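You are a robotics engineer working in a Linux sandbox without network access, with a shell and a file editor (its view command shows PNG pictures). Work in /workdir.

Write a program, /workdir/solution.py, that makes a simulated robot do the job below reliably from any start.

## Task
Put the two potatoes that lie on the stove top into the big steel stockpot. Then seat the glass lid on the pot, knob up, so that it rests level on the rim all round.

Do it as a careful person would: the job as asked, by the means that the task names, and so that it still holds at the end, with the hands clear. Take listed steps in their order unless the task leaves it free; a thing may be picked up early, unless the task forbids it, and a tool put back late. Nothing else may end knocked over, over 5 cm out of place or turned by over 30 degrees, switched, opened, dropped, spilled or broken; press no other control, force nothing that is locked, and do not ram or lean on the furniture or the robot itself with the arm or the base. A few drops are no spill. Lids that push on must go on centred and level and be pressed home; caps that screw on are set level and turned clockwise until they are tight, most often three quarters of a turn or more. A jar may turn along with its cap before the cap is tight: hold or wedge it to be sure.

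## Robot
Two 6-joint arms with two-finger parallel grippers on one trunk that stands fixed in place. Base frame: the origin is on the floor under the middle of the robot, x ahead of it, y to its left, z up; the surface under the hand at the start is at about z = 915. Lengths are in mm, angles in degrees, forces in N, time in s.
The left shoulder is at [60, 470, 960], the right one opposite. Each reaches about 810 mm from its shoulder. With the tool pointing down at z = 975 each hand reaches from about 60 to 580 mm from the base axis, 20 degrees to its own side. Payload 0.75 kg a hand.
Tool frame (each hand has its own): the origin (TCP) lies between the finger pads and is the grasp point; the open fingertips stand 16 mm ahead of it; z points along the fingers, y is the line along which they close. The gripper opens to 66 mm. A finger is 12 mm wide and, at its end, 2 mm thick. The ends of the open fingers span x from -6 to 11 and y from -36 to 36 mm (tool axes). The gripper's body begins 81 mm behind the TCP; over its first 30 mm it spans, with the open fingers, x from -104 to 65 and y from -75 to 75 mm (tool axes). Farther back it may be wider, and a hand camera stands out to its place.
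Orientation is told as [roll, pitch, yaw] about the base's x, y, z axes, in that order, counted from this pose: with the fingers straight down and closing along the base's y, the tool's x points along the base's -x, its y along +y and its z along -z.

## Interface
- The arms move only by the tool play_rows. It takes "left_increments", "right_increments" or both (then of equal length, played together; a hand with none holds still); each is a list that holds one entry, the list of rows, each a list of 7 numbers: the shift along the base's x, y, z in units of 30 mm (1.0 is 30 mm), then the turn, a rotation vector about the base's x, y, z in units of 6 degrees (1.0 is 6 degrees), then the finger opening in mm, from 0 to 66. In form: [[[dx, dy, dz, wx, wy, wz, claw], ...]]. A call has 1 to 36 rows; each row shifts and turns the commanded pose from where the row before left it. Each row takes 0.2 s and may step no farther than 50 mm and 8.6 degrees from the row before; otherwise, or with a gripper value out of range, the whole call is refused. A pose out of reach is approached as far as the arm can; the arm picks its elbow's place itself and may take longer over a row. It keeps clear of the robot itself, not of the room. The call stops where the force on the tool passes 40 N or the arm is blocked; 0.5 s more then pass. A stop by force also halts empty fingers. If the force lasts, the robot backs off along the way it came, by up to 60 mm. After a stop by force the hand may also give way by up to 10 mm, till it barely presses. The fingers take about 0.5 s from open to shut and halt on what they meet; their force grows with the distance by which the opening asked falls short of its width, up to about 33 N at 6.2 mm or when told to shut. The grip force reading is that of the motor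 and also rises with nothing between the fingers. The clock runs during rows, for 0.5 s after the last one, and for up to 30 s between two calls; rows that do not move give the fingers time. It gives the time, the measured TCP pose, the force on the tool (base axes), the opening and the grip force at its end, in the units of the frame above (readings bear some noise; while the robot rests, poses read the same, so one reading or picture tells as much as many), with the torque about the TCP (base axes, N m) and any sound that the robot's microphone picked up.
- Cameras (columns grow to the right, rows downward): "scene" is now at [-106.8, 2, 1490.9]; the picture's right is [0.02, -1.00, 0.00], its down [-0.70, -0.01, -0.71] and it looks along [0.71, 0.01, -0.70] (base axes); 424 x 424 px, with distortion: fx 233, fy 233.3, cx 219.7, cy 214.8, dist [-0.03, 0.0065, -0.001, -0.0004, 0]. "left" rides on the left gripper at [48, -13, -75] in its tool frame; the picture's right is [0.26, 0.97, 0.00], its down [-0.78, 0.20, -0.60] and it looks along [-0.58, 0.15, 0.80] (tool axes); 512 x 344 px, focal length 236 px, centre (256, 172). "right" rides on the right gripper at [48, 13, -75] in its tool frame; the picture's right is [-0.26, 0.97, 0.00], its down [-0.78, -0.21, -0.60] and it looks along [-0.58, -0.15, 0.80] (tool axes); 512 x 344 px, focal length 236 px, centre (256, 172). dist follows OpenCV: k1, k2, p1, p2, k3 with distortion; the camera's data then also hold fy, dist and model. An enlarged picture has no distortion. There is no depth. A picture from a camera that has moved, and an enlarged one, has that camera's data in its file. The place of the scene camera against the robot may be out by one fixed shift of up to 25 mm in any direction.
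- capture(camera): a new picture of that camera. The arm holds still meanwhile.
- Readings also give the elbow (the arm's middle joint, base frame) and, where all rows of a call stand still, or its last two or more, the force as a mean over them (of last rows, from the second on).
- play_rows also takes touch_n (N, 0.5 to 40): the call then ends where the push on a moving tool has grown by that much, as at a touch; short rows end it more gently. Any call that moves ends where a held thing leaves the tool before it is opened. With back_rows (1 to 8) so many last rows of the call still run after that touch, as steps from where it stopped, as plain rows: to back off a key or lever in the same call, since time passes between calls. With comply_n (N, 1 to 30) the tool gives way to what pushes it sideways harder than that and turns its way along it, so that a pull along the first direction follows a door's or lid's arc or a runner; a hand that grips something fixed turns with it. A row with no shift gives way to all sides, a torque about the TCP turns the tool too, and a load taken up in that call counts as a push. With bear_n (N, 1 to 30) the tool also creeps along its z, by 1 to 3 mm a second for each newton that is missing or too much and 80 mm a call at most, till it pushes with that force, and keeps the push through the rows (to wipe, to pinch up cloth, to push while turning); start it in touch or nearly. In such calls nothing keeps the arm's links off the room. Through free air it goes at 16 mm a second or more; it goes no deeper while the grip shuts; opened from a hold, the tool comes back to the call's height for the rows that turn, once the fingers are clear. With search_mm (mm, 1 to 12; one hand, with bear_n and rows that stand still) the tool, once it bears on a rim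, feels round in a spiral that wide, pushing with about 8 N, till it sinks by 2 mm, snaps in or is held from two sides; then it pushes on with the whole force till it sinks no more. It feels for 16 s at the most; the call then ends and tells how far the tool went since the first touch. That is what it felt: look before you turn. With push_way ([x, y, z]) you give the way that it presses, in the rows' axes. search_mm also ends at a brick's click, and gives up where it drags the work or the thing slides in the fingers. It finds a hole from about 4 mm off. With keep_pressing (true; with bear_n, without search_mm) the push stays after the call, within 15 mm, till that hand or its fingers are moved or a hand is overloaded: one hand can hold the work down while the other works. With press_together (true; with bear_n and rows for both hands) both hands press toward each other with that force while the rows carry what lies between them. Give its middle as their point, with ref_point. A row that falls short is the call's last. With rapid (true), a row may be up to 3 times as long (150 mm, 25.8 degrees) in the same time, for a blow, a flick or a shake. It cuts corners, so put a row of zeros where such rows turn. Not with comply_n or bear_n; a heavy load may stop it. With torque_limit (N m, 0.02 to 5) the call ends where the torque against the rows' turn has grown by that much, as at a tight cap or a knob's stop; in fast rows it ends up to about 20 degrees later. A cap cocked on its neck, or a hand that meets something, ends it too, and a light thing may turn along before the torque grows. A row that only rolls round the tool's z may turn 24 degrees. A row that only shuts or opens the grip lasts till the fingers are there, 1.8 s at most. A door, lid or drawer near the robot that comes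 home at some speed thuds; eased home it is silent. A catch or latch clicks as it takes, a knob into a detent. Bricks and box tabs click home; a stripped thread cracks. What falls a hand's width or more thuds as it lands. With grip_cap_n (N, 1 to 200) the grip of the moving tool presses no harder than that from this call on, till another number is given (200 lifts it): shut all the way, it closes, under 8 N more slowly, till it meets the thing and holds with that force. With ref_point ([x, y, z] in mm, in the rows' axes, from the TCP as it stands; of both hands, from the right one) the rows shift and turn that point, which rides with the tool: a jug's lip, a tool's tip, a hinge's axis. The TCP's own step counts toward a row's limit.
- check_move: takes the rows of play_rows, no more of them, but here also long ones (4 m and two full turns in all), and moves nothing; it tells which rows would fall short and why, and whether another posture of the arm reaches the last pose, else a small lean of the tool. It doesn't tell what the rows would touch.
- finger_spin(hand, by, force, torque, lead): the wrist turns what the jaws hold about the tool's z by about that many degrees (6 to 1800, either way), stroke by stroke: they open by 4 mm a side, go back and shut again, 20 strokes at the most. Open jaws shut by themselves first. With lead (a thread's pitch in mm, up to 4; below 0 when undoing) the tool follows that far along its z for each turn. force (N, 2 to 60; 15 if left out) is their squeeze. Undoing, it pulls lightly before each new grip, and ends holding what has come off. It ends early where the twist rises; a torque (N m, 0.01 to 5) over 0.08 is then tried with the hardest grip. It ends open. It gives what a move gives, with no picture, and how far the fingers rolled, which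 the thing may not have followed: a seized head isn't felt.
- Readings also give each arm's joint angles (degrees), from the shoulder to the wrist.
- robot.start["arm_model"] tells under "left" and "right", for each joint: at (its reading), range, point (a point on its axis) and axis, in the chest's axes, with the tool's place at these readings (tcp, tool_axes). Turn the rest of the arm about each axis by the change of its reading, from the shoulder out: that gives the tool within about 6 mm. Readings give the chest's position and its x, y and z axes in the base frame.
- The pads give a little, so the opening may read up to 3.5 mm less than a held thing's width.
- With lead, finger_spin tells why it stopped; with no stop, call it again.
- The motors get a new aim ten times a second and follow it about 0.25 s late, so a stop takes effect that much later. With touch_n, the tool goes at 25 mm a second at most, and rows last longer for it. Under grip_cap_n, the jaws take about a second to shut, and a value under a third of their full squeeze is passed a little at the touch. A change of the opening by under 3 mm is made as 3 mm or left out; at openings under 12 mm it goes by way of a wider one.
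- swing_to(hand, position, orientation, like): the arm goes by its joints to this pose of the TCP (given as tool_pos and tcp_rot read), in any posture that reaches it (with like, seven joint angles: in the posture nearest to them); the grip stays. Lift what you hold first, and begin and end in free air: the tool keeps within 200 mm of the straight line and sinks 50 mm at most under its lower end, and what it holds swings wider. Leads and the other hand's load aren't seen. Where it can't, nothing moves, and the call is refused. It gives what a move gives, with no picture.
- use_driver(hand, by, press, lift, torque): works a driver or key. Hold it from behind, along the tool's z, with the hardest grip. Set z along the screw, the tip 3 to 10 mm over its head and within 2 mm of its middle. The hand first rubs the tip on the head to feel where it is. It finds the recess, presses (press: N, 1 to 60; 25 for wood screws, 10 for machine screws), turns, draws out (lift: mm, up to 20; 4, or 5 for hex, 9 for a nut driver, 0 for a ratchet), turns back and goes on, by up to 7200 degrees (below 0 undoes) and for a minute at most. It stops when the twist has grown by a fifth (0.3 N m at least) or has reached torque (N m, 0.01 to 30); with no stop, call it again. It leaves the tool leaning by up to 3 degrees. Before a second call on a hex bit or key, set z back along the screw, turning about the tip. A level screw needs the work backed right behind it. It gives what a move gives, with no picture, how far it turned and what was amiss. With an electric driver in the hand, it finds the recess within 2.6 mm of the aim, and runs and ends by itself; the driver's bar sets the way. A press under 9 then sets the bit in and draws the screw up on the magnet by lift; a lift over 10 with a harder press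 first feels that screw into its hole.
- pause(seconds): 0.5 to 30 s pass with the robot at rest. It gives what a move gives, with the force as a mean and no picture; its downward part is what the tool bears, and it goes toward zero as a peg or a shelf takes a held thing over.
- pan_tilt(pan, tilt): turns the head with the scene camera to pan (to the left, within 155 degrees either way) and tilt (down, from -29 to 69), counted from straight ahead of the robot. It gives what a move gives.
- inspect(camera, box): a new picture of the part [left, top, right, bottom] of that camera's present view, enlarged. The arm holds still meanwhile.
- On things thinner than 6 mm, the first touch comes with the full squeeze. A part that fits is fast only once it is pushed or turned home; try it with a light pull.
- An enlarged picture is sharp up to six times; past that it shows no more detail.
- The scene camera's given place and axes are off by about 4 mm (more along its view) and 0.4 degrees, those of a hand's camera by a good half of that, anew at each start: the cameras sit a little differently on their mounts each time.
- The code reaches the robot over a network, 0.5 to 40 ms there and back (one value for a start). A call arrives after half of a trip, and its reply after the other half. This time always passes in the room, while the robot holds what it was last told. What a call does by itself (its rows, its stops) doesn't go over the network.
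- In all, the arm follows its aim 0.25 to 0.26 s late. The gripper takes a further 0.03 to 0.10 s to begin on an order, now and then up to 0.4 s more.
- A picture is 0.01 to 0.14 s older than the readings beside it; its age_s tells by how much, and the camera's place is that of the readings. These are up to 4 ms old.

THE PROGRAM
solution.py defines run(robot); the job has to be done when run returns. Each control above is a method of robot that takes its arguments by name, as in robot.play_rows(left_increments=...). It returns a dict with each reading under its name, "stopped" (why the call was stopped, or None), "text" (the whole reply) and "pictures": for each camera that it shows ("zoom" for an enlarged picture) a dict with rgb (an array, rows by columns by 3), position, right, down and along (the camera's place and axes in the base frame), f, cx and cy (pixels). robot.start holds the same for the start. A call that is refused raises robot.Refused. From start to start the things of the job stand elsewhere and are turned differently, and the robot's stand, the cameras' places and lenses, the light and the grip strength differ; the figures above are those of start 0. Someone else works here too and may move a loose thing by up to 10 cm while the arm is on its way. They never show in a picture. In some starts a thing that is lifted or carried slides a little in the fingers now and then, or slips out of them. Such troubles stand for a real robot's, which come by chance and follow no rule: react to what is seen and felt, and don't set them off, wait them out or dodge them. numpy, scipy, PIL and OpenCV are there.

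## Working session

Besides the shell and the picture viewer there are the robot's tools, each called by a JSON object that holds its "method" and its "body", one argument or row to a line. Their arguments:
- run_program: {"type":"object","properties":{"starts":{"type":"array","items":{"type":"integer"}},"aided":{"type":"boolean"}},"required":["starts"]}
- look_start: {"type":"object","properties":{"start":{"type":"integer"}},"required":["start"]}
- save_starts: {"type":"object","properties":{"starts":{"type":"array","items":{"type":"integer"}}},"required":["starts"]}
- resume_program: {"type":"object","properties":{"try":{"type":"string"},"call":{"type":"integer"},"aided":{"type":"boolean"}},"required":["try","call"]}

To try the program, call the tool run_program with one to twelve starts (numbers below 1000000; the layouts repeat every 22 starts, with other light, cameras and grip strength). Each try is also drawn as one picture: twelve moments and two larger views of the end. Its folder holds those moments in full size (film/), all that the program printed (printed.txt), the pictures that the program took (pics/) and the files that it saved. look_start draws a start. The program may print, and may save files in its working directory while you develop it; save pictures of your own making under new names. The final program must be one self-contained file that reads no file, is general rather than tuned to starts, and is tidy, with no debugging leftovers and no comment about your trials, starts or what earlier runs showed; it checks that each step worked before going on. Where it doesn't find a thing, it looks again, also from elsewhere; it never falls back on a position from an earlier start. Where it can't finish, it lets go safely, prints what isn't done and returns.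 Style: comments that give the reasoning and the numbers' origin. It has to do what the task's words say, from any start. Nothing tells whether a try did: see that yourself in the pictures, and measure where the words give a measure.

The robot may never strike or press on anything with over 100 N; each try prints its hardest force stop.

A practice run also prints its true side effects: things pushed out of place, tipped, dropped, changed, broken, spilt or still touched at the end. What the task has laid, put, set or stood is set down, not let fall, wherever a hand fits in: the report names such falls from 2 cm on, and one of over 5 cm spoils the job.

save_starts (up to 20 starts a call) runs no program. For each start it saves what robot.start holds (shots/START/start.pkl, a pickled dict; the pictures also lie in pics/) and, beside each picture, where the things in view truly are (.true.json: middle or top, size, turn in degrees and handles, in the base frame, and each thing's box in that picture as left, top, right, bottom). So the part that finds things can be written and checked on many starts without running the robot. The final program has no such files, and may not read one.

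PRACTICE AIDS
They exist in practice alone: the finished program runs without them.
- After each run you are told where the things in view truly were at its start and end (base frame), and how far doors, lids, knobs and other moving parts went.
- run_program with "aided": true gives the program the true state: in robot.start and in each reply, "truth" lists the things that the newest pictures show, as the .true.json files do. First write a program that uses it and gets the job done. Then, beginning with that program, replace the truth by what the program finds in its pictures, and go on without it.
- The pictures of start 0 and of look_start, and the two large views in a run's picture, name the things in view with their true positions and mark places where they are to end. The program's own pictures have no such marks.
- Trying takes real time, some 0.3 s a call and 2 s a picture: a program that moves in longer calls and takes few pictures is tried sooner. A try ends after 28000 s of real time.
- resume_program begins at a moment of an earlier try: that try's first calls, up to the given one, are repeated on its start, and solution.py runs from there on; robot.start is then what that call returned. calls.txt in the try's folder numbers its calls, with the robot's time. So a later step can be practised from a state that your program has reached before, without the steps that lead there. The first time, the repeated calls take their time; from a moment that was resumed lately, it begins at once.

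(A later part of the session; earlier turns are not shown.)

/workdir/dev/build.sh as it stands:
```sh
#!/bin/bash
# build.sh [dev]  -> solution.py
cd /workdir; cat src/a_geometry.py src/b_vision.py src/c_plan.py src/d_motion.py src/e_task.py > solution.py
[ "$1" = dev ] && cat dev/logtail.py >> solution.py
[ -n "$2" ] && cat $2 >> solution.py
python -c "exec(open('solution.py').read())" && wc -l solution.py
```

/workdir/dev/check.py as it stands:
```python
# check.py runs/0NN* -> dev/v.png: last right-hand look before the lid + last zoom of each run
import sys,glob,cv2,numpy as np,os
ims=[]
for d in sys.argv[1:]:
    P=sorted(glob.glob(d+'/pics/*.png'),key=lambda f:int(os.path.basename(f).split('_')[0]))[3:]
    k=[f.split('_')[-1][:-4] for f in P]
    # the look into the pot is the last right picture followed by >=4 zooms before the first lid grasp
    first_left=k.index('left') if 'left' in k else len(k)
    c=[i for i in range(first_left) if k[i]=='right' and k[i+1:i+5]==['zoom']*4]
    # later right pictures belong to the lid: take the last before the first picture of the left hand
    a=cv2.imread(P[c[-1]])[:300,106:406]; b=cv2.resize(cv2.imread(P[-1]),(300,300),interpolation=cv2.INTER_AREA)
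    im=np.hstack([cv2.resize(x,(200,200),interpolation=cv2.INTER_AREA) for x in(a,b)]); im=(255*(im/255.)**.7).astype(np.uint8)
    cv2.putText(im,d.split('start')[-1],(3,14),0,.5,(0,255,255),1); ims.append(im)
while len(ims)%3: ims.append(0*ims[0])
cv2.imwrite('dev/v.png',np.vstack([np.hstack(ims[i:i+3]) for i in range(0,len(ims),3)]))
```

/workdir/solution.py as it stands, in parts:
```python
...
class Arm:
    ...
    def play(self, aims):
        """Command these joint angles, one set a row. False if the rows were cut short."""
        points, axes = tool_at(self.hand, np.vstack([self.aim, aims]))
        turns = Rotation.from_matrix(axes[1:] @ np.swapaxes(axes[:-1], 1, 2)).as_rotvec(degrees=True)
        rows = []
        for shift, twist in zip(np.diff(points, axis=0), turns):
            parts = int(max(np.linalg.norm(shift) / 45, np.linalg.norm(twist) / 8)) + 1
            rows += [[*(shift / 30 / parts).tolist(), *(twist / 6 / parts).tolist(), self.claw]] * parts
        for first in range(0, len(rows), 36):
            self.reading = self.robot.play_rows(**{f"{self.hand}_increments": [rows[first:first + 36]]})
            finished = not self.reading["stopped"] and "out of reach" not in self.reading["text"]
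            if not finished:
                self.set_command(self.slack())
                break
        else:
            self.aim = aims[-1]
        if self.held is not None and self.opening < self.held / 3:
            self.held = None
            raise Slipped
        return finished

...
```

View /workdir/dev/v.png

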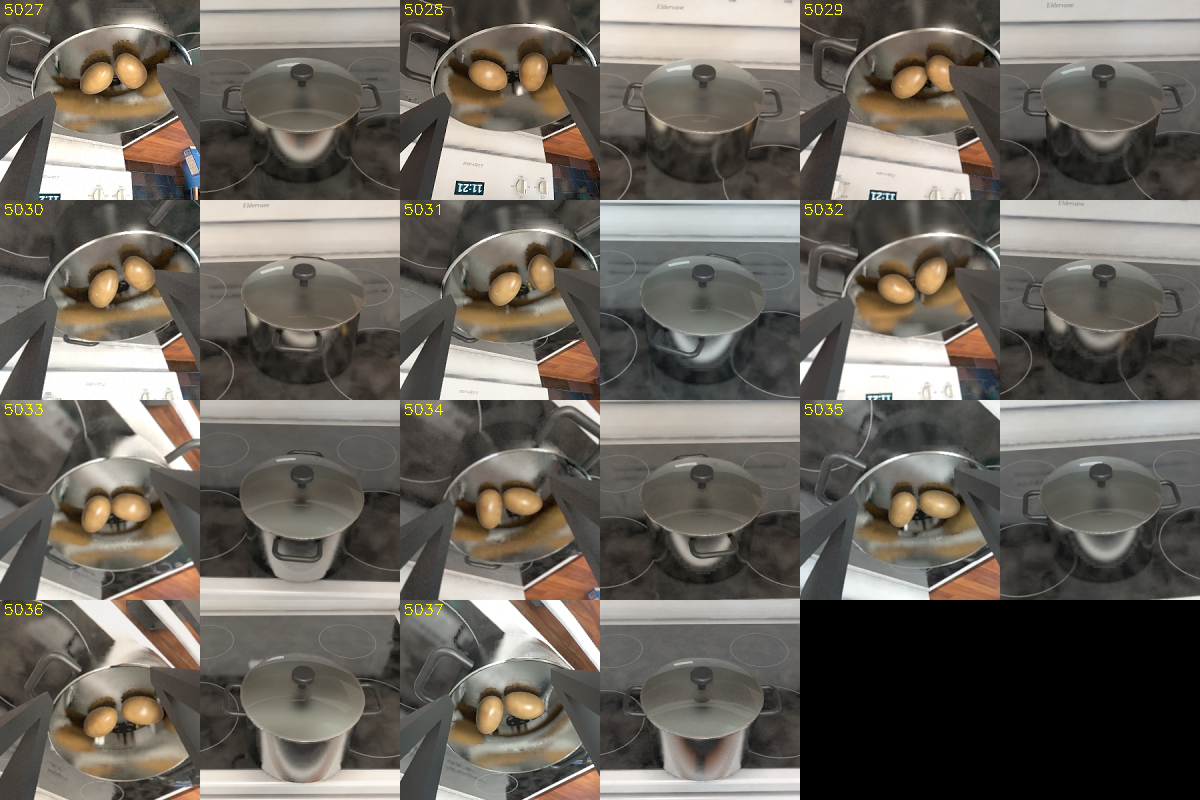

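{"method": "run_program", "body": {
  "starts": [5038,5039,5040,5041,5042,5043,5044,5045,5046,5047,5048]
}}

```text
start 5038: the program ran to its end; ended at 160 s after 147 calls; force stops 0; side effects: none; picture: runs/044_start5038/film.png
truly, at the start (base frame, mm): potato middle [519.0, -300.0, 936.0], turned 57.0 degrees; stockpot middle [441.0, -47.0, 978.0], turned 4.0 degrees; potato middle [379.0, -229.0, 939.0], turned -151.0 degrees; stockpot lid middle [482.0, 217.0, 940.0], turned 108.0 degrees; oven mitt middle [480.0, -515.0, 943.0]; vent fan button middle [537.0, -365.0, 1432.0], slid to -0.0 (shut 0.0, open 3.0); cooktop light button middle [537.0, -303.0, 1432.0], slid to -0.0 (shut 0.0, open 3.0); utensil unit top drawer middle [500.0, 529.0, 805.0], slid to 0.0 (shut 0.0, open 400.0); microwave stop button middle [537.0, -365.0, 1497.0], slid to -0.0 (shut 0.0, open 3.0); microwave start button middle [537.0, -303.0, 1497.0], slid to -0.0 (shut 0.0, open 3.0)
truly, at the end (base frame, mm): stockpot middle [442.0, -46.0, 978.0], turned 4.0 degrees; stockpot lid middle [441.0, -48.0, 1065.0], turned 84.0 degrees; oven mitt middle [480.0, -515.0, 943.0]; vent fan button middle [537.0, -365.0, 1432.0], slid to -0.0 (shut 0.0, open 3.0); cooktop light button middle [537.0, -303.0, 1432.0], slid to -0.0 (shut 0.0, open 3.0); microwave stop button middle [537.0, -365.0, 1497.0], slid to -0.0 (shut 0.0, open 3.0); microwave start button middle [537.0, -303.0, 1497.0], slid to -0.0 (shut 0.0, open 3.0)
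truly, parts that move: vent fan button slides from 0 (shut) to 3 (open) mm: -0 at the start, -0 to -0 on the way, -0 at the end; cooktop light button slides from 0 (shut) to 3 (open) mm: -0 at the start, -0 to -0 on the way, -0 at the end; utensil unit top drawer slides from 0 (shut) to 400 (open) mm: 0 at the start, 0 to 0 on the way, 0 at the end; microwave stop button slides from 0 (shut) to 3 (open) mm: -0 at the start, -0 to -0 on the way, -0 at the end; microwave start button slides from 0 (shut) to 3 (open) mm: -0 at the start, -0 to -0 on the way, -0 at the end; oven door turns from 0 (shut) to 88 (open) degrees: -0 at the start, -0 to -0 on the way, -0 at the end; oven knob turns from 0 (shut) to 300 (open) degrees: 0 at the start, 0 to 0 on the way, 0 at the end; back left burner knob turns from 0 (shut) to 270 (open) degrees: 0 at the start, 0 to 0 on the way, 0 at the end

start 5039: the program ran to its end; ended at 216 s after 210 calls; force stops 3, the hardest at 40 N; side effects: none; picture: runs/044_start5039/film.png
truly, at the start (base frame, mm): potato middle [590.0, -261.0, 936.0], turned -98.0 degrees; stockpot middle [593.0, -43.0, 978.0], turned -1.0 degrees; potato middle [377.0, -157.0, 939.0], turned -151.0 degrees; stockpot lid middle [458.0, 262.0, 940.0], turned 153.0 degrees; oven mitt middle [530.0, -465.0, 943.0]; vent fan button middle [587.0, -315.0, 1432.0], slid to -0.0 (shut 0.0, open 3.0); utensil unit top drawer middle [550.0, 579.0, 805.0], slid to 0.0 (shut 0.0, open 400.0)
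truly, at the end (base frame, mm): stockpot middle [597.0, -42.0, 978.0], turned -1.0 degrees; stockpot lid middle [597.0, -42.0, 1065.0], turned 132.0 degrees; oven mitt middle [530.0, -465.0, 943.0]; vent fan button middle [587.0, -315.0, 1432.0], slid to -0.0 (shut 0.0, open 3.0); cooktop light button middle [587.0, -253.0, 1432.0], slid to -0.0 (shut 0.0, open 3.0)
truly, parts that move: vent fan button slides from 0 (shut) to 3 (open) mm: -0 at the start, -0 to -0 on the way, -0 at the end; utensil unit top drawer slides from 0 (shut) to 400 (open) mm: 0 at the start, 0 to 0 on the way, 0 at the end; cooktop light button slides from 0 (shut) to 3 (open) mm: -0 at the start, -0 to -0 on the way, -0 at the end; oven door turns from 0 (shut) to 88 (open) degrees: -0 at the start, -0 to -0 on the way, -0 at the end; oven knob turns from 0 (shut) to 300 (open) degrees: 0 at the start, 0 to 0 on the way, 0 at the end; back right burner knob turns from 0 (shut) to 270 (open) degrees: 0 at the start, 0 to 0 on the way, 0 at the end; back left burner knob turns from 0 (shut) to 270 (open) degrees: 0 at the start, 0 to 0 on the way, 0 at the end; front right burner knob turns from 0 (shut) to 270 (open) degrees: 0 at the start, 0 to 0 on the way, 0 at the end

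start 5040: the program ran to its end; ended at 153 s after 147 calls; force stops 0; side effects: none; picture: runs/044_start5040/film.png
truly, at the start (base frame, mm): potato middle [542.0, -282.0, 936.0], turned 178.0 degrees; stockpot middle [461.0, -81.0, 978.0], turned 173.0 degrees; potato middle [337.0, -306.0, 939.0], turned 9.0 degrees; stockpot lid middle [518.0, 221.0, 940.0], turned -66.0 degrees; oven mitt middle [480.0, -515.0, 943.0]; vent fan button middle [537.0, -365.0, 1432.0], slid to -0.0 (shut 0.0, open 3.0); cooktop light button middle [537.0, -303.0, 1432.0], slid to -0.0 (shut 0.0, open 3.0); utensil unit top drawer middle [500.0, 529.0, 805.0], slid to 0.0 (shut 0.0, open 400.0); microwave stop button middle [537.0, -365.0, 1497.0], slid to -0.0 (shut 0.0, open 3.0); microwave start button middle [537.0, -303.0, 1497.0], slid to -0.0 (shut 0.0, open 3.0)
truly, at the end (base frame, mm): stockpot middle [461.0, -81.0, 978.0], turned 173.0 degrees; stockpot lid middle [462.0, -81.0, 1065.0], turned -96.0 degrees; oven mitt middle [480.0, -515.0, 943.0]; vent fan button middle [537.0, -365.0, 1432.0], slid to -0.0 (shut 0.0, open 3.0); cooktop light button middle [537.0, -303.0, 1432.0], slid to -0.0 (shut 0.0, open 3.0); microwave stop button middle [537.0, -365.0, 1497.0], slid to -0.0 (shut 0.0, open 3.0); microwave start button middle [537.0, -303.0, 1497.0], slid to -0.0 (shut 0.0, open 3.0)
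truly, parts that move: vent fan button slides from 0 (shut) to 3 (open) mm: -0 at the start, -0 to -0 on the way, -0 at the end; cooktop light button slides from 0 (shut) to 3 (open) mm: -0 at the start, -0 to -0 on the way, -0 at the end; utensil unit top drawer slides from 0 (shut) to 400 (open) mm: 0 at the start, 0 to 0 on the way, 0 at the end; microwave stop button slides from 0 (shut) to 3 (open) mm: -0 at the start, -0 to -0 on the way, -0 at the end; microwave start button slides from 0 (shut) to 3 (open) mm: -0 at the start, -0 to -0 on the way, -0 at the end; oven door turns from 0 (shut) to 88 (open) degrees: -0 at the start, -0 to -0 on the way, -0 at the end; oven knob turns from 0 (shut) to 300 (open) degrees: 0 at the start, 0 to 0 on the way, 0 at the end; back right burner knob turns from 0 (shut) to 270 (open) degrees: 0 at the start, 0 to 0 on the way, 0 at the end

start 5041: the program ran to its end; ended at 156 s after 142 calls; force stops 0; side effects: none; picture: runs/044_start5041/film.png
truly, at the start (base frame, mm): potato middle [412.0, -304.0, 936.0], turned -103.0 degrees; stockpot middle [594.0, -50.0, 978.0], turned 176.0 degrees; potato middle [305.0, -229.0, 939.0], turned -120.0 degrees; stockpot lid middle [524.0, 208.0, 940.0], turned -172.0 degrees; oven mitt middle [480.0, -515.0, 943.0]; vent fan button middle [537.0, -365.0, 1432.0], slid to -0.0 (shut 0.0, open 3.0); cooktop light button middle [537.0, -303.0, 1432.0], slid to -0.0 (shut 0.0, open 3.0); utensil unit top drawer middle [500.0, 529.0, 805.0], slid to 0.0 (shut 0.0, open 400.0); microwave stop button middle [537.0, -365.0, 1497.0], slid to -0.0 (shut 0.0, open 3.0); microwave start button middle [537.0, -303.0, 1497.0], slid to -0.0 (shut 0.0,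 open 3.0)
truly, at the end (base frame, mm): stockpot middle [594.0, -50.0, 978.0], turned 176.0 degrees; stockpot lid middle [594.0, -51.0, 1065.0], turned 172.0 degrees; oven mitt middle [480.0, -515.0, 943.0]; vent fan button middle [537.0, -365.0, 1432.0], slid to -0.0 (shut 0.0, open 3.0); cooktop light button middle [537.0, -303.0, 1432.0], slid to -0.0 (shut 0.0, open 3.0); microwave stop button middle [537.0, -365.0, 1497.0], slid to -0.0 (shut 0.0, open 3.0); microwave start button middle [537.0, -303.0, 1497.0], slid to -0.0 (shut 0.0, open 3.0)
truly, parts that move: vent fan button slides from 0 (shut) to 3 (open) mm: -0 at the start, -0 to -0 on the way, -0 at the end; cooktop light button slides from 0 (shut) to 3 (open) mm: -0 at the start, -0 to -0 on the way, -0 at the end; utensil unit top drawer slides from 0 (shut) to 400 (open) mm: 0 at the start, 0 to 0 on the way, 0 at the end; microwave stop button slides from 0 (shut) to 3 (open) mm: -0 at the start, -0 to -0 on the way, -0 at the end; microwave start button slides from 0 (shut) to 3 (open) mm: -0 at the start, -0 to -0 on the way, -0 at the end; oven door turns from 0 (shut) to 88 (open) degrees: -0 at the start, -0 to -0 on the way, -0 at the end; oven knob turns from 0 (shut) to 300 (open) degrees: 0 at the start, 0 to 0 on the way, 0 at the end; back right burner knob turns from 0 (shut) to 270 (open) degrees: 0 at the start, 0 to 0 on the way, 0 at the end

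start 5042: the program ran to its end; ended at 192 s after 185 calls; force stops 0; side effects: none; picture: runs/044_start5042/film.png
truly, at the start (base frame, mm): potato middle [538.0, -393.0, 936.0], turned -122.0 degrees; stockpot middle [371.0, -130.0, 978.0], turned 90.0 degrees; potato middle [336.0, -381.0, 939.0], turned 81.0 degrees; stockpot lid middle [422.0, 167.0, 940.0], turned -166.0 degrees; cooktop light button middle [537.0, -353.0, 1432.0], slid to -0.0 (shut 0.0, open 3.0); vent fan button middle [537.0, -415.0, 1432.0], slid to -0.0 (shut 0.0, open 3.0); microwave start button middle [537.0, -353.0, 1497.0], slid to -0.0 (shut 0.0, open 3.0); microwave stop button middle [537.0, -415.0, 1497.0], slid to -0.0 (shut 0.0, open 3.0); utensil unit top drawer middle [500.0, 479.0, 805.0], slid to 0.0 (shut 0.0, open 400.0); microwave timer dial middle [530.0, -384.0, 1577.0], turned to 0.0 degrees (shut 0.0, open 240.0); oven mitt middle [480.0, -565.0, 943.0]
truly, at the end (base frame, mm): stockpot middle [360.0, -125.0, 978.0], turned 91.0 degrees; stockpot lid middle [355.0, -124.0, 1065.0], turned 168.0 degrees; oven mitt middle [480.0, -565.0, 943.0]; vent fan button middle [537.0, -415.0, 1432.0], slid to -0.0 (shut 0.0, open 3.0); cooktop light button middle [537.0, -353.0, 1432.0], slid to -0.0 (shut 0.0, open 3.0); microwave stop button middle [537.0, -415.0, 1497.0], slid to -0.0 (shut 0.0, open 3.0); microwave start button middle [537.0, -353.0, 1497.0], slid to -0.0 (shut 0.0, open 3.0); utensil unit top drawer middle [500.0, 479.0, 805.0], slid to 0.0 (shut 0.0, open 400.0)
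truly, parts that move: cooktop light button slides from 0 (shut) to 3 (open) mm: -0 at the start, -0 to -0 on the way, -0 at the end; vent fan button slides from 0 (shut) to 3 (open) mm: -0 at the start, -0 to -0 on the way, -0 at the end; microwave start button slides from 0 (shut) to 3 (open) mm: -0 at the start, -0 to -0 on the way, -0 at the end; microwave stop button slides from 0 (shut) to 3 (open) mm: -0 at the start, -0 to -0 on the way, -0 at the end; utensil unit top drawer slides from 0 (shut) to 400 (open) mm: 0 at the start, 0 to 0 on the way, 0 at the end; microwave timer dial turns from 0 (shut) to 240 (open) degrees: 0 at the start, 0 to 0 on the way, 0 at the end; oven knob turns from 0 (shut) to 300 (open) degrees: 0 at the start, 0 to 0 on the way, 0 at the end; back right burner knob turns from 0 (shut) to 270 (open) degrees: 0 at the start, 0 to 0 on the way, 0 at the end

start 5043: the program ran to its end; ended at 175 s after 158 calls; force stops 4, the hardest at 40 N; side effects: none; picture: runs/044_start5043/film.png
truly, at the start (base frame, mm): potato middle [485.0, -324.0, 936.0], turned -88.0 degrees; stockpot middle [491.0, -122.0, 978.0], turned 1.0 degrees; potato middle [331.0, -353.0, 939.0], turned 116.0 degrees; stockpot lid middle [400.0, 210.0, 940.0], turned 76.0 degrees; oven mitt middle [480.0, -515.0, 943.0]; vent fan button middle [537.0, -365.0, 1432.0], slid to -0.0 (shut 0.0, open 3.0); cooktop light button middle [537.0, -303.0, 1432.0], slid to -0.0 (shut 0.0, open 3.0); utensil unit top drawer middle [500.0, 529.0, 805.0], slid to 0.0 (shut 0.0, open 400.0)
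truly, at the end (base frame, mm): stockpot middle [490.0, -122.0, 978.0], turned 1.0 degrees; stockpot lid middle [487.0, -122.0, 1065.0], turned 54.0 degrees; oven mitt middle [480.0, -515.0, 943.0]; vent fan button middle [537.0, -365.0, 1432.0], slid to -0.0 (shut 0.0, open 3.0); cooktop light button middle [537.0, -303.0, 1432.0], slid to -0.0 (shut 0.0, open 3.0); utensil unit top drawer middle [500.0, 529.0, 805.0], slid to 0.0 (shut 0.0, open 400.0)
truly, parts that move: vent fan button slides from 0 (shut) to 3 (open) mm: -0 at the start, -0 to -0 on the way, -0 at the end; cooktop light button slides from 0 (shut) to 3 (open) mm: -0 at the start, -0 to -0 on the way, -0 at the end; utensil unit top drawer slides from 0 (shut) to 400 (open) mm: 0 at the start, 0 to 0 on the way, 0 at the end; oven knob turns from 0 (shut) to 300 (open) degrees: 0 at the start, 0 to 0 on the way, 0 at the end; back right burner knob turns from 0 (shut) to 270 (open) degrees: 0 at the start, 0 to 0 on the way, 0 at the end; front right burner knob turns from 0 (shut) to 270 (open) degrees: 0 at the start, 0 to 0 on the way, 0 at the end; back left burner knob turns from 0 (shut) to 270 (open) degrees: 0 at the start, 0 to 0 on the way, 0 at the end; microwave turntable turns from 0 (shut) to 360 (open) degrees: 0 at the start, 0 to 0 on the way, 0 at the end

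start 5044: the program ran to its end; ended at 172 s after 161 calls; force stops 1, the hardest at 40 N; side effects: none; picture: runs/044_start5044/film.png
truly, at the start (base frame, mm): potato middle [660.0, -302.0, 936.0], turned 47.0 degrees; stockpot middle [569.0, -30.0, 978.0], turned 90.0 degrees; potato middle [485.0, -268.0, 939.0], turned 150.0 degrees; stockpot lid middle [570.0, 266.0, 940.0], turned 104.0 degrees; oven mitt middle [630.0, -465.0, 943.0]
truly, at the end (base frame, mm): stockpot middle [574.0, -29.0, 978.0], turned 91.0 degrees; stockpot lid middle [575.0, -30.0, 1065.0], turned 74.0 degrees; oven mitt middle [630.0, -465.0, 943.0]
truly, parts that move: vent fan button slides from 0 (shut) to 3 (open) mm: -0 at the start, -0 to -0 on the way, -0 at the end; cooktop light button slides from 0 (shut) to 3 (open) mm: -0 at the start, -0 to -0 on the way, -0 at the end; microwave stop button slides from 0 (shut) to 3 (open) mm: -0 at the start, -0 to -0 on the way, -0 at the end; microwave start button slides from 0 (shut) to 3 (open) mm: -0 at the start, -0 to -0 on the way, -0 at the end; oven knob turns from 0 (shut) to 300 (open) degrees: 0 at the start, 0 to 0 on the way, 0 at the end; back right burner knob turns from 0 (shut) to 270 (open) degrees: 0 at the start, 0 to 0 on the way, 0 at the end; back left burner knob turns from 0 (shut) to 270 (open) degrees: 0 at the start, 0 to 0 on the way, 0 at the end; oven door turns from 0 (shut) to 88 (open) degrees: -0 at the start, -0 to -0 on the way, -0 at the end

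start 5045: the program ran to its end; ended at 194 s after 204 calls; force stops 0; side effects: none; picture: runs/044_start5045/film.png
truly, at the start (base frame, mm): potato middle [534.0, -281.0, 936.0], turned 48.0 degrees; stockpot middle [501.0, -54.0, 978.0], turned 171.0 degrees; potato middle [413.0, -285.0, 939.0], turned 164.0 degrees; stockpot lid middle [517.0, 267.0, 940.0], turned 52.0 degrees; oven mitt middle [530.0, -465.0, 943.0]; vent fan button middle [587.0, -315.0, 1432.0], slid to -0.0 (shut 0.0, open 3.0); utensil unit top drawer middle [550.0, 579.0, 805.0], slid to 0.0 (shut 0.0, open 400.0)
truly, at the end (base frame, mm): stockpot middle [502.0, -52.0, 978.0], turned 170.0 degrees; stockpot lid middle [502.0, -51.0, 1065.0], turned 19.0 degrees; oven mitt middle [530.0, -465.0, 943.0]; vent fan button middle [587.0, -315.0, 1432.0], slid to -0.0 (shut 0.0, open 3.0); cooktop light button middle [587.0, -253.0, 1432.0], slid to -0.0 (shut 0.0, open 3.0)
truly, parts that move: vent fan button slides from 0 (shut) to 3 (open) mm: -0 at the start, -0 to -0 on the way, -0 at the end; utensil unit top drawer slides from 0 (shut) to 400 (open) mm: 0 at the start, 0 to 0 on the way, 0 at the end; cooktop light button slides from 0 (shut) to 3 (open) mm: -0 at the start, -0 to -0 on the way, -0 at the end; microwave stop button slides from 0 (shut) to 3 (open) mm: -0 at the start, -0 to -0 on the way, -0 at the end; microwave start button slides from 0 (shut) to 3 (open) mm: -0 at the start, -0 to -0 on the way, -0 at the end; front right burner knob turns from 0 (shut) to 270 (open) degrees: 0 at the start, 0 to 0 on the way, 0 at the end; oven knob turns from 0 (shut) to 300 (open) degrees: 0 at the start, 0 to 0 on the way, 0 at the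 end; back right burner knob turns from 0 (shut) to 270 (open) degrees: 0 at the start, 0 to 0 on the way, 0 at the end

start 5046: the program ran to its end; ended at 157 s after 145 calls; force stops 0; side effects: none; picture: runs/044_start5046/film.png
truly, at the start (base frame, mm): potato middle [568.0, -278.0, 936.0], turned -2.0 degrees; stockpot middle [539.0, -76.0, 978.0], turned -8.0 degrees; potato middle [393.0, -347.0, 939.0], turned -11.0 degrees; stockpot lid middle [509.0, 197.0, 940.0], turned -177.0 degrees; oven mitt middle [480.0, -515.0, 943.0]; vent fan button middle [537.0, -365.0, 1432.0], slid to -0.0 (shut 0.0, open 3.0); cooktop light button middle [537.0, -303.0, 1432.0], slid to -0.0 (shut 0.0, open 3.0); utensil unit top drawer middle [500.0, 529.0, 805.0], slid to 0.0 (shut 0.0, open 400.0); microwave stop button middle [537.0, -365.0, 1497.0], slid to -0.0 (shut 0.0, open 3.0); microwave start button middle [537.0, -303.0, 1497.0], slid to -0.0 (shut 0.0, open 3.0)
truly, at the end (base frame, mm): stockpot middle [542.0, -75.0, 978.0], turned -8.0 degrees; stockpot lid middle [542.0, -77.0, 1065.0], turned 159.0 degrees; oven mitt middle [480.0, -515.0, 943.0]; vent fan button middle [537.0, -365.0, 1432.0], slid to -0.0 (shut 0.0, open 3.0); cooktop light button middle [537.0, -303.0, 1432.0], slid to -0.0 (shut 0.0, open 3.0); microwave stop button middle [537.0, -365.0, 1497.0], slid to -0.0 (shut 0.0, open 3.0); microwave start button middle [537.0, -303.0, 1497.0], slid to -0.0 (shut 0.0, open 3.0)
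truly, parts that move: vent fan button slides from 0 (shut) to 3 (open) mm: -0 at the start, -0 to -0 on the way, -0 at the end; cooktop light button slides from 0 (shut) to 3 (open) mm: -0 at the start, -0 to -0 on the way, -0 at the end; utensil unit top drawer slides from 0 (shut) to 400 (open) mm: 0 at the start, 0 to 0 on the way, 0 at the end; microwave stop button slides from 0 (shut) to 3 (open) mm: -0 at the start, -0 to -0 on the way, -0 at the end; microwave start button slides from 0 (shut) to 3 (open) mm: -0 at the start, -0 to -0 on the way, -0 at the end; front right burner knob turns from 0 (shut) to 270 (open) degrees: 0 at the start, 0 to 0 on the way, 0 at the end; back right burner knob turns from 0 (shut) to 270 (open) degrees: 0 at the start, 0 to 0 on the way, 0 at the end; oven knob turns from 0 (shut) to 300 (open) degrees: 0 at the start, 0 to 0 on the way, 0 at the end

start 5047: the program ran to its end; ended at 171 s after 147 calls; force stops 0; side effects: none; picture: runs/044_start5047/film.png
truly, at the start (base frame, mm): potato middle [477.0, -351.0, 936.0], turned 114.0 degrees; stockpot middle [465.0, -73.0, 978.0], turned -179.0 degrees; potato middle [328.0, -283.0, 939.0], turned -166.0 degrees; stockpot lid middle [412.0, 224.0, 940.0], turned 171.0 degrees; oven mitt middle [480.0, -515.0, 943.0]; vent fan button middle [537.0, -365.0, 1432.0], slid to -0.0 (shut 0.0, open 3.0); cooktop light button middle [537.0, -303.0, 1432.0], slid to -0.0 (shut 0.0, open 3.0); utensil unit top drawer middle [500.0, 529.0, 805.0], slid to 0.0 (shut 0.0, open 400.0); microwave stop button middle [537.0, -365.0, 1497.0], slid to -0.0 (shut 0.0, open 3.0); microwave start button middle [537.0, -303.0, 1497.0], slid to -0.0 (shut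 0.0, open 3.0)
truly, at the end (base frame, mm): stockpot middle [465.0, -73.0, 978.0], turned -179.0 degrees; stockpot lid middle [465.0, -72.0, 1065.0], turned 150.0 degrees; oven mitt middle [480.0, -515.0, 943.0]; vent fan button middle [537.0, -365.0, 1432.0], slid to -0.0 (shut 0.0, open 3.0); cooktop light button middle [537.0, -303.0, 1432.0], slid to -0.0 (shut 0.0, open 3.0); microwave stop button middle [537.0, -365.0, 1497.0], slid to -0.0 (shut 0.0, open 3.0); microwave start button middle [537.0, -303.0, 1497.0], slid to -0.0 (shut 0.0, open 3.0)
truly, parts that move: vent fan button slides from 0 (shut) to 3 (open) mm: -0 at the start, -0 to -0 on the way, -0 at the end; cooktop light button slides from 0 (shut) to 3 (open) mm: -0 at the start, -0 to -0 on the way, -0 at the end; utensil unit top drawer slides from 0 (shut) to 400 (open) mm: 0 at the start, 0 to 0 on the way, 0 at the end; microwave stop button slides from 0 (shut) to 3 (open) mm: -0 at the start, -0 to -0 on the way, -0 at the end; microwave start button slides from 0 (shut) to 3 (open) mm: -0 at the start, -0 to -0 on the way, -0 at the end; oven door turns from 0 (shut) to 88 (open) degrees: -0 at the start, -0 to -0 on the way, -0 at the end; oven knob turns from 0 (shut) to 300 (open) degrees: 0 at the start, 0 to 0 on the way, 0 at the end; back right burner knob turns from 0 (shut) to 270 (open) degrees: 0 at the start, 0 to 0 on the way, 0 at the end

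start 5048: the program ran to its end; ended at 157 s after 144 calls; force stops 0; side effects: none; picture: runs/044_start5048/film.png
truly, at the start (base frame, mm): potato middle [617.0, -269.0, 936.0], turned 39.0 degrees; stockpot middle [536.0, -45.0, 978.0], turned -173.0 degrees; potato middle [501.0, -295.0, 939.0], turned 83.0 degrees; stockpot lid middle [627.0, 261.0, 940.0], turned 89.0 degrees; oven mitt middle [630.0, -465.0, 943.0]
truly, at the end (base frame, mm): stockpot middle [536.0, -45.0, 978.0], turned -173.0 degrees; stockpot lid middle [536.0, -45.0, 1065.0], turned 60.0 degrees; oven mitt middle [630.0, -465.0, 943.0]
truly, parts that move: vent fan button slides from 0 (shut) to 3 (open) mm: -0 at the start, -0 to -0 on the way, -0 at the end; cooktop light button slides from 0 (shut) to 3 (open) mm: -0 at the start, -0 to -0 on the way, -0 at the end; microwave stop button slides from 0 (shut) to 3 (open) mm: -0 at the start, -0 to -0 on the way, -0 at the end; microwave start button slides from 0 (shut) to 3 (open) mm: -0 at the start, -0 to -0 on the way, -0 at the end; oven knob turns from 0 (shut) to 300 (open) degrees: 0 at the start, 0 to 0 on the way, 0 at the end; oven door turns from 0 (shut) to 88 (open) degrees: -0 at the start, -0 to -0 on the way, -0 at the end; front right burner knob turns from 0 (shut) to 270 (open) degrees: 0 at the start, 0 to 0 on the way, 0 at the end; back right burner knob turns from 0 (shut) to 270 (open) degrees: 0 at the start, 0 to 0 on the way, 0 at the end
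```

```bash
cd /workdir; cat runs/044*/printed.txt; python dev/check.py runs/044*
```

```text
(no output)
```

View /workdir/dev/v.png

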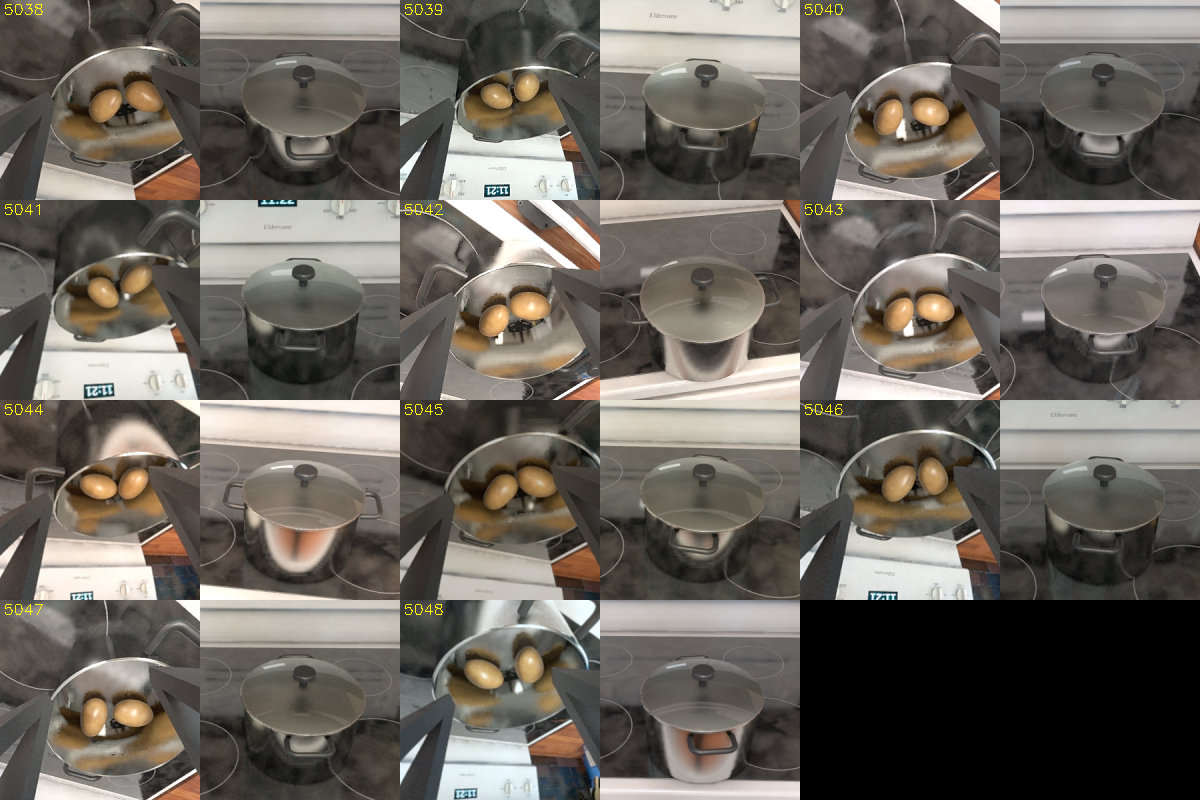

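```bash
cd /workdir; cp solution.py dev/solution_good_044.py; rm -rf dev/src_044; cp -r src dev/src_044; cat > dev/replay5042.py <<'E'
import json,glob,os,sys
exec(open('solution.py').read())
np.set_printoptions(precision=1,suppress=True)
d=sys.argv[1]
def load(f):
    j=json.load(open(f[:-4]+'.json')); return j,cv2.imread(f)[:,:,::-1]
P=sorted(glob.glob(d+'/pics/*.png'),key=lambda f:int(os.path.basename(f).split('_')[0]))
print(load(P[5])[0])
print(' '.join(os.path.basename(f)[:-4] for f in P))
E
python dev/replay5042.py runs/044_start5042 | cut -c1-1500; awk '{print $1,$2,$4}' runs/044_start5042/calls.txt | tr '\n' ';' | sed 's/play_rows/p/g; s/inspect/Z/g; s/capture/C/g' | cut -c1-3000
```

```text
{'position': [-107.0, -16.5, 1492.7], 'right': [-0.1627, -0.9867, 0.0], 'down': [-0.6821, 0.1125, -0.7226], 'along': [0.7129, -0.1176, -0.6913], 'f': 322.8, 'cx': 253.0, 'cy': 221.3, 'age_s': 0.04}
000_scene 000_left 000_right 003_zoom 004_zoom 005_zoom 008_zoom 009_right 012_right 016_right 018_right 031_zoom 049_right 052_zoom 053_zoom 054_zoom 058_zoom 059_right 063_right 066_right 069_right 075_zoom 091_right 093_zoom 094_zoom 095_zoom 096_zoom 097_zoom 101_zoom 102_left 104_left 107_left 117_zoom 124_zoom 132_zoom 133_zoom 134_zoom 137_zoom 138_right 144_right 146_right 150_zoom 160_zoom 162_zoom 163_zoom 164_zoom 169_zoom 170_zoom 171_zoom 178_zoom 184_zoom 185_zoom 186_zoom 191_zoom 192_right 194_right 196_right 198_zoom 199_zoom 205_zoom 210_zoom 211_zoom 212_zoom
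1 1.4 swing_to;2 2.4 swing_to;3 2.4 Z;4 2.5 Z;5 2.6 Z;6 6.8 p;7 6.8 Z;8 6.9 C;9 8.2 p;10 10.1 p;11 10.1 C;12 11.5 p;13 12.2 p;14 12.2 C;15 13.8 p;16 13.9 C;17 15.3 p;18 18.2 p;19 26.6 p;20 28.1 p;21 28.9 p;22 29.6 p;23 30.3 p;24 31.0 p;25 31.8 p;26 31.8 Z;27 33.1 p;28 34.5 p;29 35.8 p;30 37.1 p;31 38.1 p;32 38.8 p;33 39.5 p;34 40.6 p;35 42.0 p;36 43.1 p;37 44.2 p;38 45.4 p;39 46.1 p;40 50.0 p;41 50.1 C;42 50.9 p;43 53.0 p;44 53.0 Z;45 53.1 Z;46 53.2 Z;47 57.0 p;48 57.7 p;49 57.7 Z;50 57.8 C;51 58.7 p;52 60.4 p;53 61.1 p;54 61.2 C;55 62.6 p;56 62.6 C;57 64.6 p;58 65.3 p;59 65.3 C;60 66.7 p;61 69.7 p;62 74.9 p;63 74.9 Z;64 76.2 p;65 77.7 p;66 79.0 p;67 80.3 p;68 81.3 p;69 82.0 p;70 84.0 p;71 85.3 p;72 86.4 p;73 87.5 p;74 88.7 p;75 92.6 p;76 92.6 C;77 94.8 p;78 94.8 Z;79 95.0 Z;80 95.2 Z;81 95.3 Z;82 95.3 Z;83 100.0 p;84 102.1 p;85 102.2 Z;86 102.2 C;87 103.8 p;88 103.9 C;89 105.3 p;90 105.3 C;91 106.7 p;92 107.7 p;93 108.6 p;94 109.3 p;95 111.7 p;96 116.0 p;97 116.7 p;98 117.4 p;99 117.5 Z;100 118.6 p;101 119.5 p;102 120.9 p;103 121.8 p;104 122.5 p;105 122.5 Z;106 123.7 p;107 125.8 p;108 126.8 p;109 127.7 p;110 133.2 p;111 133.3 Z;112 133.5 Z;113 133.5 Z;114 136.9 p;115 137.7 p;116 137.7 Z;117 137.7 C;118 139.4 p;119 140.1 p;120 140.8 p;121 141.6 p;122 141.6 C;123 143.0 p;124 143.0 C;125 144.4 p;126 145.4 p;127 146.3 p;128 146.3 Z;129 147.5 p;130 148.4 p;131 149.1 p;132 149.9 p;133 150.6 p;134 151.3 p;135 152.5 p;136 153.2 p;137 153.2 Z;138 154.2 p;139 154.2 Z;140 154.2 Z;141 154.3 Z;142 155.2 p;143 156.0 p;144 156.7 p;145 156.7 Z;146 156.8 Z;147 156.8 Z;148 158.2 p;149 158.9 p;150 159.6 p;151 161.0 p;152 161.9 p;153 162.6 p;154 162.6 Z;155 164.2 p;156 166.2 p;157 167.0 p;158 170.3 p;159 170.3 Z;160 170.5 Z;161 170.6 Z;162 173.9 p;163 174.8 p;164 175.5 p;165 175.5 Z;166 175.6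 C;167 177.0 p;168 177.0 C;169 178.4 p;170 178.5 C;171 179.9 p;172 179.9 Z;173 179.9 Z;174 180.9 p;175 181.6 p;176 182.7 p;177 183.7 p;178 184.4 p;179 184.4 Z;180 186.4 p;181 188.3 p;182 191.7 p;183 191.7 Z;184 191.9 Z;185 191.9 Z;
```

```bash
cd /workdir; dev/build.sh dev; python -c "print([(s,s%22) for s in (5042,7000,7022,7044,7016,7017,7013)])"
```

```text
1473 solution.py
[(5042, 4), (7000, 4), (7022, 4), (7044, 4), (7016, 20), (7017, 21), (7013, 17)]
```

{"method": "run_program", "body": {
  "starts": [5042,7000,7022,7016],
  "aided": true
}}

```text
start 5042: the program ran to its end; ended at 226 s after 206 calls; force stops 0; side effects: none; picture: runs/045_start5042/film.png
truly, at the start (base frame, mm): potato middle [538.0, -393.0, 936.0], turned -122.0 degrees; stockpot middle [371.0, -130.0, 978.0], turned 90.0 degrees; potato middle [336.0, -381.0, 939.0], turned 81.0 degrees; stockpot lid middle [422.0, 167.0, 940.0], turned -166.0 degrees; cooktop light button middle [537.0, -353.0, 1432.0], slid to -0.0 (shut 0.0, open 3.0); vent fan button middle [537.0, -415.0, 1432.0], slid to -0.0 (shut 0.0, open 3.0); microwave start button middle [537.0, -353.0, 1497.0], slid to -0.0 (shut 0.0, open 3.0); microwave stop button middle [537.0, -415.0, 1497.0], slid to -0.0 (shut 0.0, open 3.0); utensil unit top drawer middle [500.0, 479.0, 805.0], slid to 0.0 (shut 0.0, open 400.0); microwave timer dial middle [530.0, -384.0, 1577.0], turned to 0.0 degrees (shut 0.0, open 240.0); oven mitt middle [480.0, -565.0, 943.0]
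truly, at the end (base frame, mm): stockpot middle [371.0, -130.0, 978.0], turned 90.0 degrees; stockpot lid middle [372.0, -129.0, 1065.0], turned 162.0 degrees; oven mitt middle [480.0, -565.0, 943.0]; vent fan button middle [537.0, -415.0, 1432.0], slid to -0.0 (shut 0.0, open 3.0); cooktop light button middle [537.0, -353.0, 1432.0], slid to -0.0 (shut 0.0, open 3.0); microwave stop button middle [537.0, -415.0, 1497.0], slid to -0.0 (shut 0.0, open 3.0); microwave start button middle [537.0, -353.0, 1497.0], slid to -0.0 (shut 0.0, open 3.0); utensil unit top drawer middle [500.0, 479.0, 805.0], slid to 0.0 (shut 0.0, open 400.0)
truly, parts that move: cooktop light button slides from 0 (shut) to 3 (open) mm: -0 at the start, -0 to -0 on the way, -0 at the end; vent fan button slides from 0 (shut) to 3 (open) mm: -0 at the start, -0 to -0 on the way, -0 at the end; microwave start button slides from 0 (shut) to 3 (open) mm: -0 at the start, -0 to -0 on the way, -0 at the end; microwave stop button slides from 0 (shut) to 3 (open) mm: -0 at the start, -0 to -0 on the way, -0 at the end; utensil unit top drawer slides from 0 (shut) to 400 (open) mm: 0 at the start, 0 to 0 on the way, 0 at the end; microwave timer dial turns from 0 (shut) to 240 (open) degrees: 0 at the start, 0 to 0 on the way, 0 at the end; oven knob turns from 0 (shut) to 300 (open) degrees: 0 at the start, 0 to 0 on the way, 0 at the end; oven door turns from 0 (shut) to 88 (open) degrees: -0 at the start, -0 to -0 on the way, -0 at the end

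start 7000: the program ran to its end; ended at 172 s after 163 calls; force stops 0; side effects: none; picture: runs/045_start7000/film.png
truly, at the start (base frame, mm): potato middle [538.0, -393.0, 936.0], turned -122.0 degrees; stockpot middle [371.0, -130.0, 978.0], turned 90.0 degrees; potato middle [336.0, -381.0, 939.0], turned 81.0 degrees; stockpot lid middle [422.0, 167.0, 940.0], turned -166.0 degrees; cooktop light button middle [537.0, -353.0, 1432.0], slid to -0.0 (shut 0.0, open 3.0); vent fan button middle [537.0, -415.0, 1432.0], slid to -0.0 (shut 0.0, open 3.0); microwave start button middle [537.0, -353.0, 1497.0], slid to -0.0 (shut 0.0, open 3.0); microwave stop button middle [537.0, -415.0, 1497.0], slid to -0.0 (shut 0.0, open 3.0); utensil unit top drawer middle [500.0, 479.0, 805.0], slid to 0.0 (shut 0.0, open 400.0); oven mitt middle [480.0, -565.0, 943.0]
truly, at the end (base frame, mm): stockpot middle [372.0, -130.0, 978.0], turned 90.0 degrees; stockpot lid middle [373.0, -130.0, 1065.0], turned 166.0 degrees; oven mitt middle [480.0, -565.0, 943.0]; vent fan button middle [537.0, -415.0, 1432.0], slid to -0.0 (shut 0.0, open 3.0); cooktop light button middle [537.0, -353.0, 1432.0], slid to -0.0 (shut 0.0, open 3.0); microwave stop button middle [537.0, -415.0, 1497.0], slid to -0.0 (shut 0.0, open 3.0); microwave start button middle [537.0, -353.0, 1497.0], slid to -0.0 (shut 0.0, open 3.0); utensil unit top drawer middle [500.0, 479.0, 805.0], slid to 0.0 (shut 0.0, open 400.0)
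truly, parts that move: cooktop light button slides from 0 (shut) to 3 (open) mm: -0 at the start, -0 to -0 on the way, -0 at the end; vent fan button slides from 0 (shut) to 3 (open) mm: -0 at the start, -0 to -0 on the way, -0 at the end; microwave start button slides from 0 (shut) to 3 (open) mm: -0 at the start, -0 to -0 on the way, -0 at the end; microwave stop button slides from 0 (shut) to 3 (open) mm: -0 at the start, -0 to -0 on the way, -0 at the end; utensil unit top drawer slides from 0 (shut) to 400 (open) mm: 0 at the start, 0 to 0 on the way, 0 at the end; oven knob turns from 0 (shut) to 300 (open) degrees: 0 at the start, 0 to 0 on the way, 0 at the end; back right burner knob turns from 0 (shut) to 270 (open) degrees: 0 at the start, 0 to 0 on the way, 0 at the end; oven door turns from 0 (shut) to 88 (open) degrees: -0 at the start, -0 to -0 on the way, -0 at the end

start 7022: the program ran to its end; ended at 159 s after 143 calls; force stops 0; side effects: none; picture: runs/045_start7022/film.png
truly, at the start (base frame, mm): potato middle [538.0, -393.0, 936.0], turned -122.0 degrees; stockpot middle [371.0, -130.0, 978.0], turned 90.0 degrees; potato middle [336.0, -381.0, 939.0], turned 81.0 degrees; stockpot lid middle [422.0, 167.0, 940.0], turned -166.0 degrees; utensil unit top drawer middle [500.0, 479.0, 805.0], slid to 0.0 (shut 0.0, open 400.0); oven mitt middle [480.0, -565.0, 943.0]
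truly, at the end (base frame, mm): stockpot middle [371.0, -130.0, 978.0], turned 90.0 degrees; stockpot lid middle [370.0, -130.0, 1065.0], turned 167.0 degrees; oven mitt middle [480.0, -565.0, 943.0]; utensil unit top drawer middle [500.0, 479.0, 805.0], slid to 0.0 (shut 0.0, open 400.0)
truly, parts that move: utensil unit top drawer slides from 0 (shut) to 400 (open) mm: 0 at the start, 0 to 0 on the way, 0 at the end; oven knob turns from 0 (shut) to 300 (open) degrees: 0 at the start, 0 to 0 on the way, 0 at the end; back right burner knob turns from 0 (shut) to 270 (open) degrees: 0 at the start, 0 to 0 on the way, 0 at the end; oven door turns from 0 (shut) to 88 (open) degrees: -0 at the start, -0 to -0 on the way, -0 at the end; front right burner knob turns from 0 (shut) to 270 (open) degrees: 0 at the start, 0 to 0 on the way, 0 at the end; front left burner knob turns from 0 (shut) to 270 (open) degrees: 0 at the start, 0 to 0 on the way, 0 at the end; back left burner knob turns from 0 (shut) to 270 (open) degrees: 0 at the start, 0 to 0 on the way, 0 at the end

start 7016: the program ran to its end; ended at 134 s after 118 calls; force stops 0; side effects: none; picture: runs/045_start7016/film.png
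truly, at the start (base frame, mm): potato middle [547.0, -339.0, 936.0], turned 149.0 degrees; stockpot middle [367.0, -80.0, 978.0], turned 90.0 degrees; potato middle [345.0, -346.0, 939.0], turned 3.0 degrees; stockpot lid middle [393.0, 219.0, 940.0], turned 164.0 degrees; oven mitt middle [480.0, -515.0, 943.0]; utensil unit top drawer middle [500.0, 529.0, 805.0], slid to 0.0 (shut 0.0, open 400.0)
truly, at the end (base frame, mm): stockpot middle [367.0, -79.0, 978.0], turned 90.0 degrees; stockpot lid middle [367.0, -79.0, 1065.0], turned 141.0 degrees; oven mitt middle [480.0, -515.0, 943.0]
truly, parts that move: utensil unit top drawer slides from 0 (shut) to 400 (open) mm: 0 at the start, 0 to 0 on the way, 0 at the end; oven knob turns from 0 (shut) to 300 (open) degrees: 0 at the start, 0 to 0 on the way, 0 at the end; back right burner knob turns from 0 (shut) to 270 (open) degrees: 0 at the start, 0 to 0 on the way, 0 at the end; oven door turns from 0 (shut) to 88 (open) degrees: -0 at the start, -0 to -0 on the way, -0 at the end; front right burner knob turns from 0 (shut) to 270 (open) degrees: 0 at the start, 0 to 0 on the way, 0 at the end; front left burner knob turns from 0 (shut) to 270 (open) degrees: 0 at the start, 0 to 0 on the way, 0 at the end; back left burner knob turns from 0 (shut) to 270 (open) degrees: 0 at the start, 0 to 0 on the way, 0 at the end
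```

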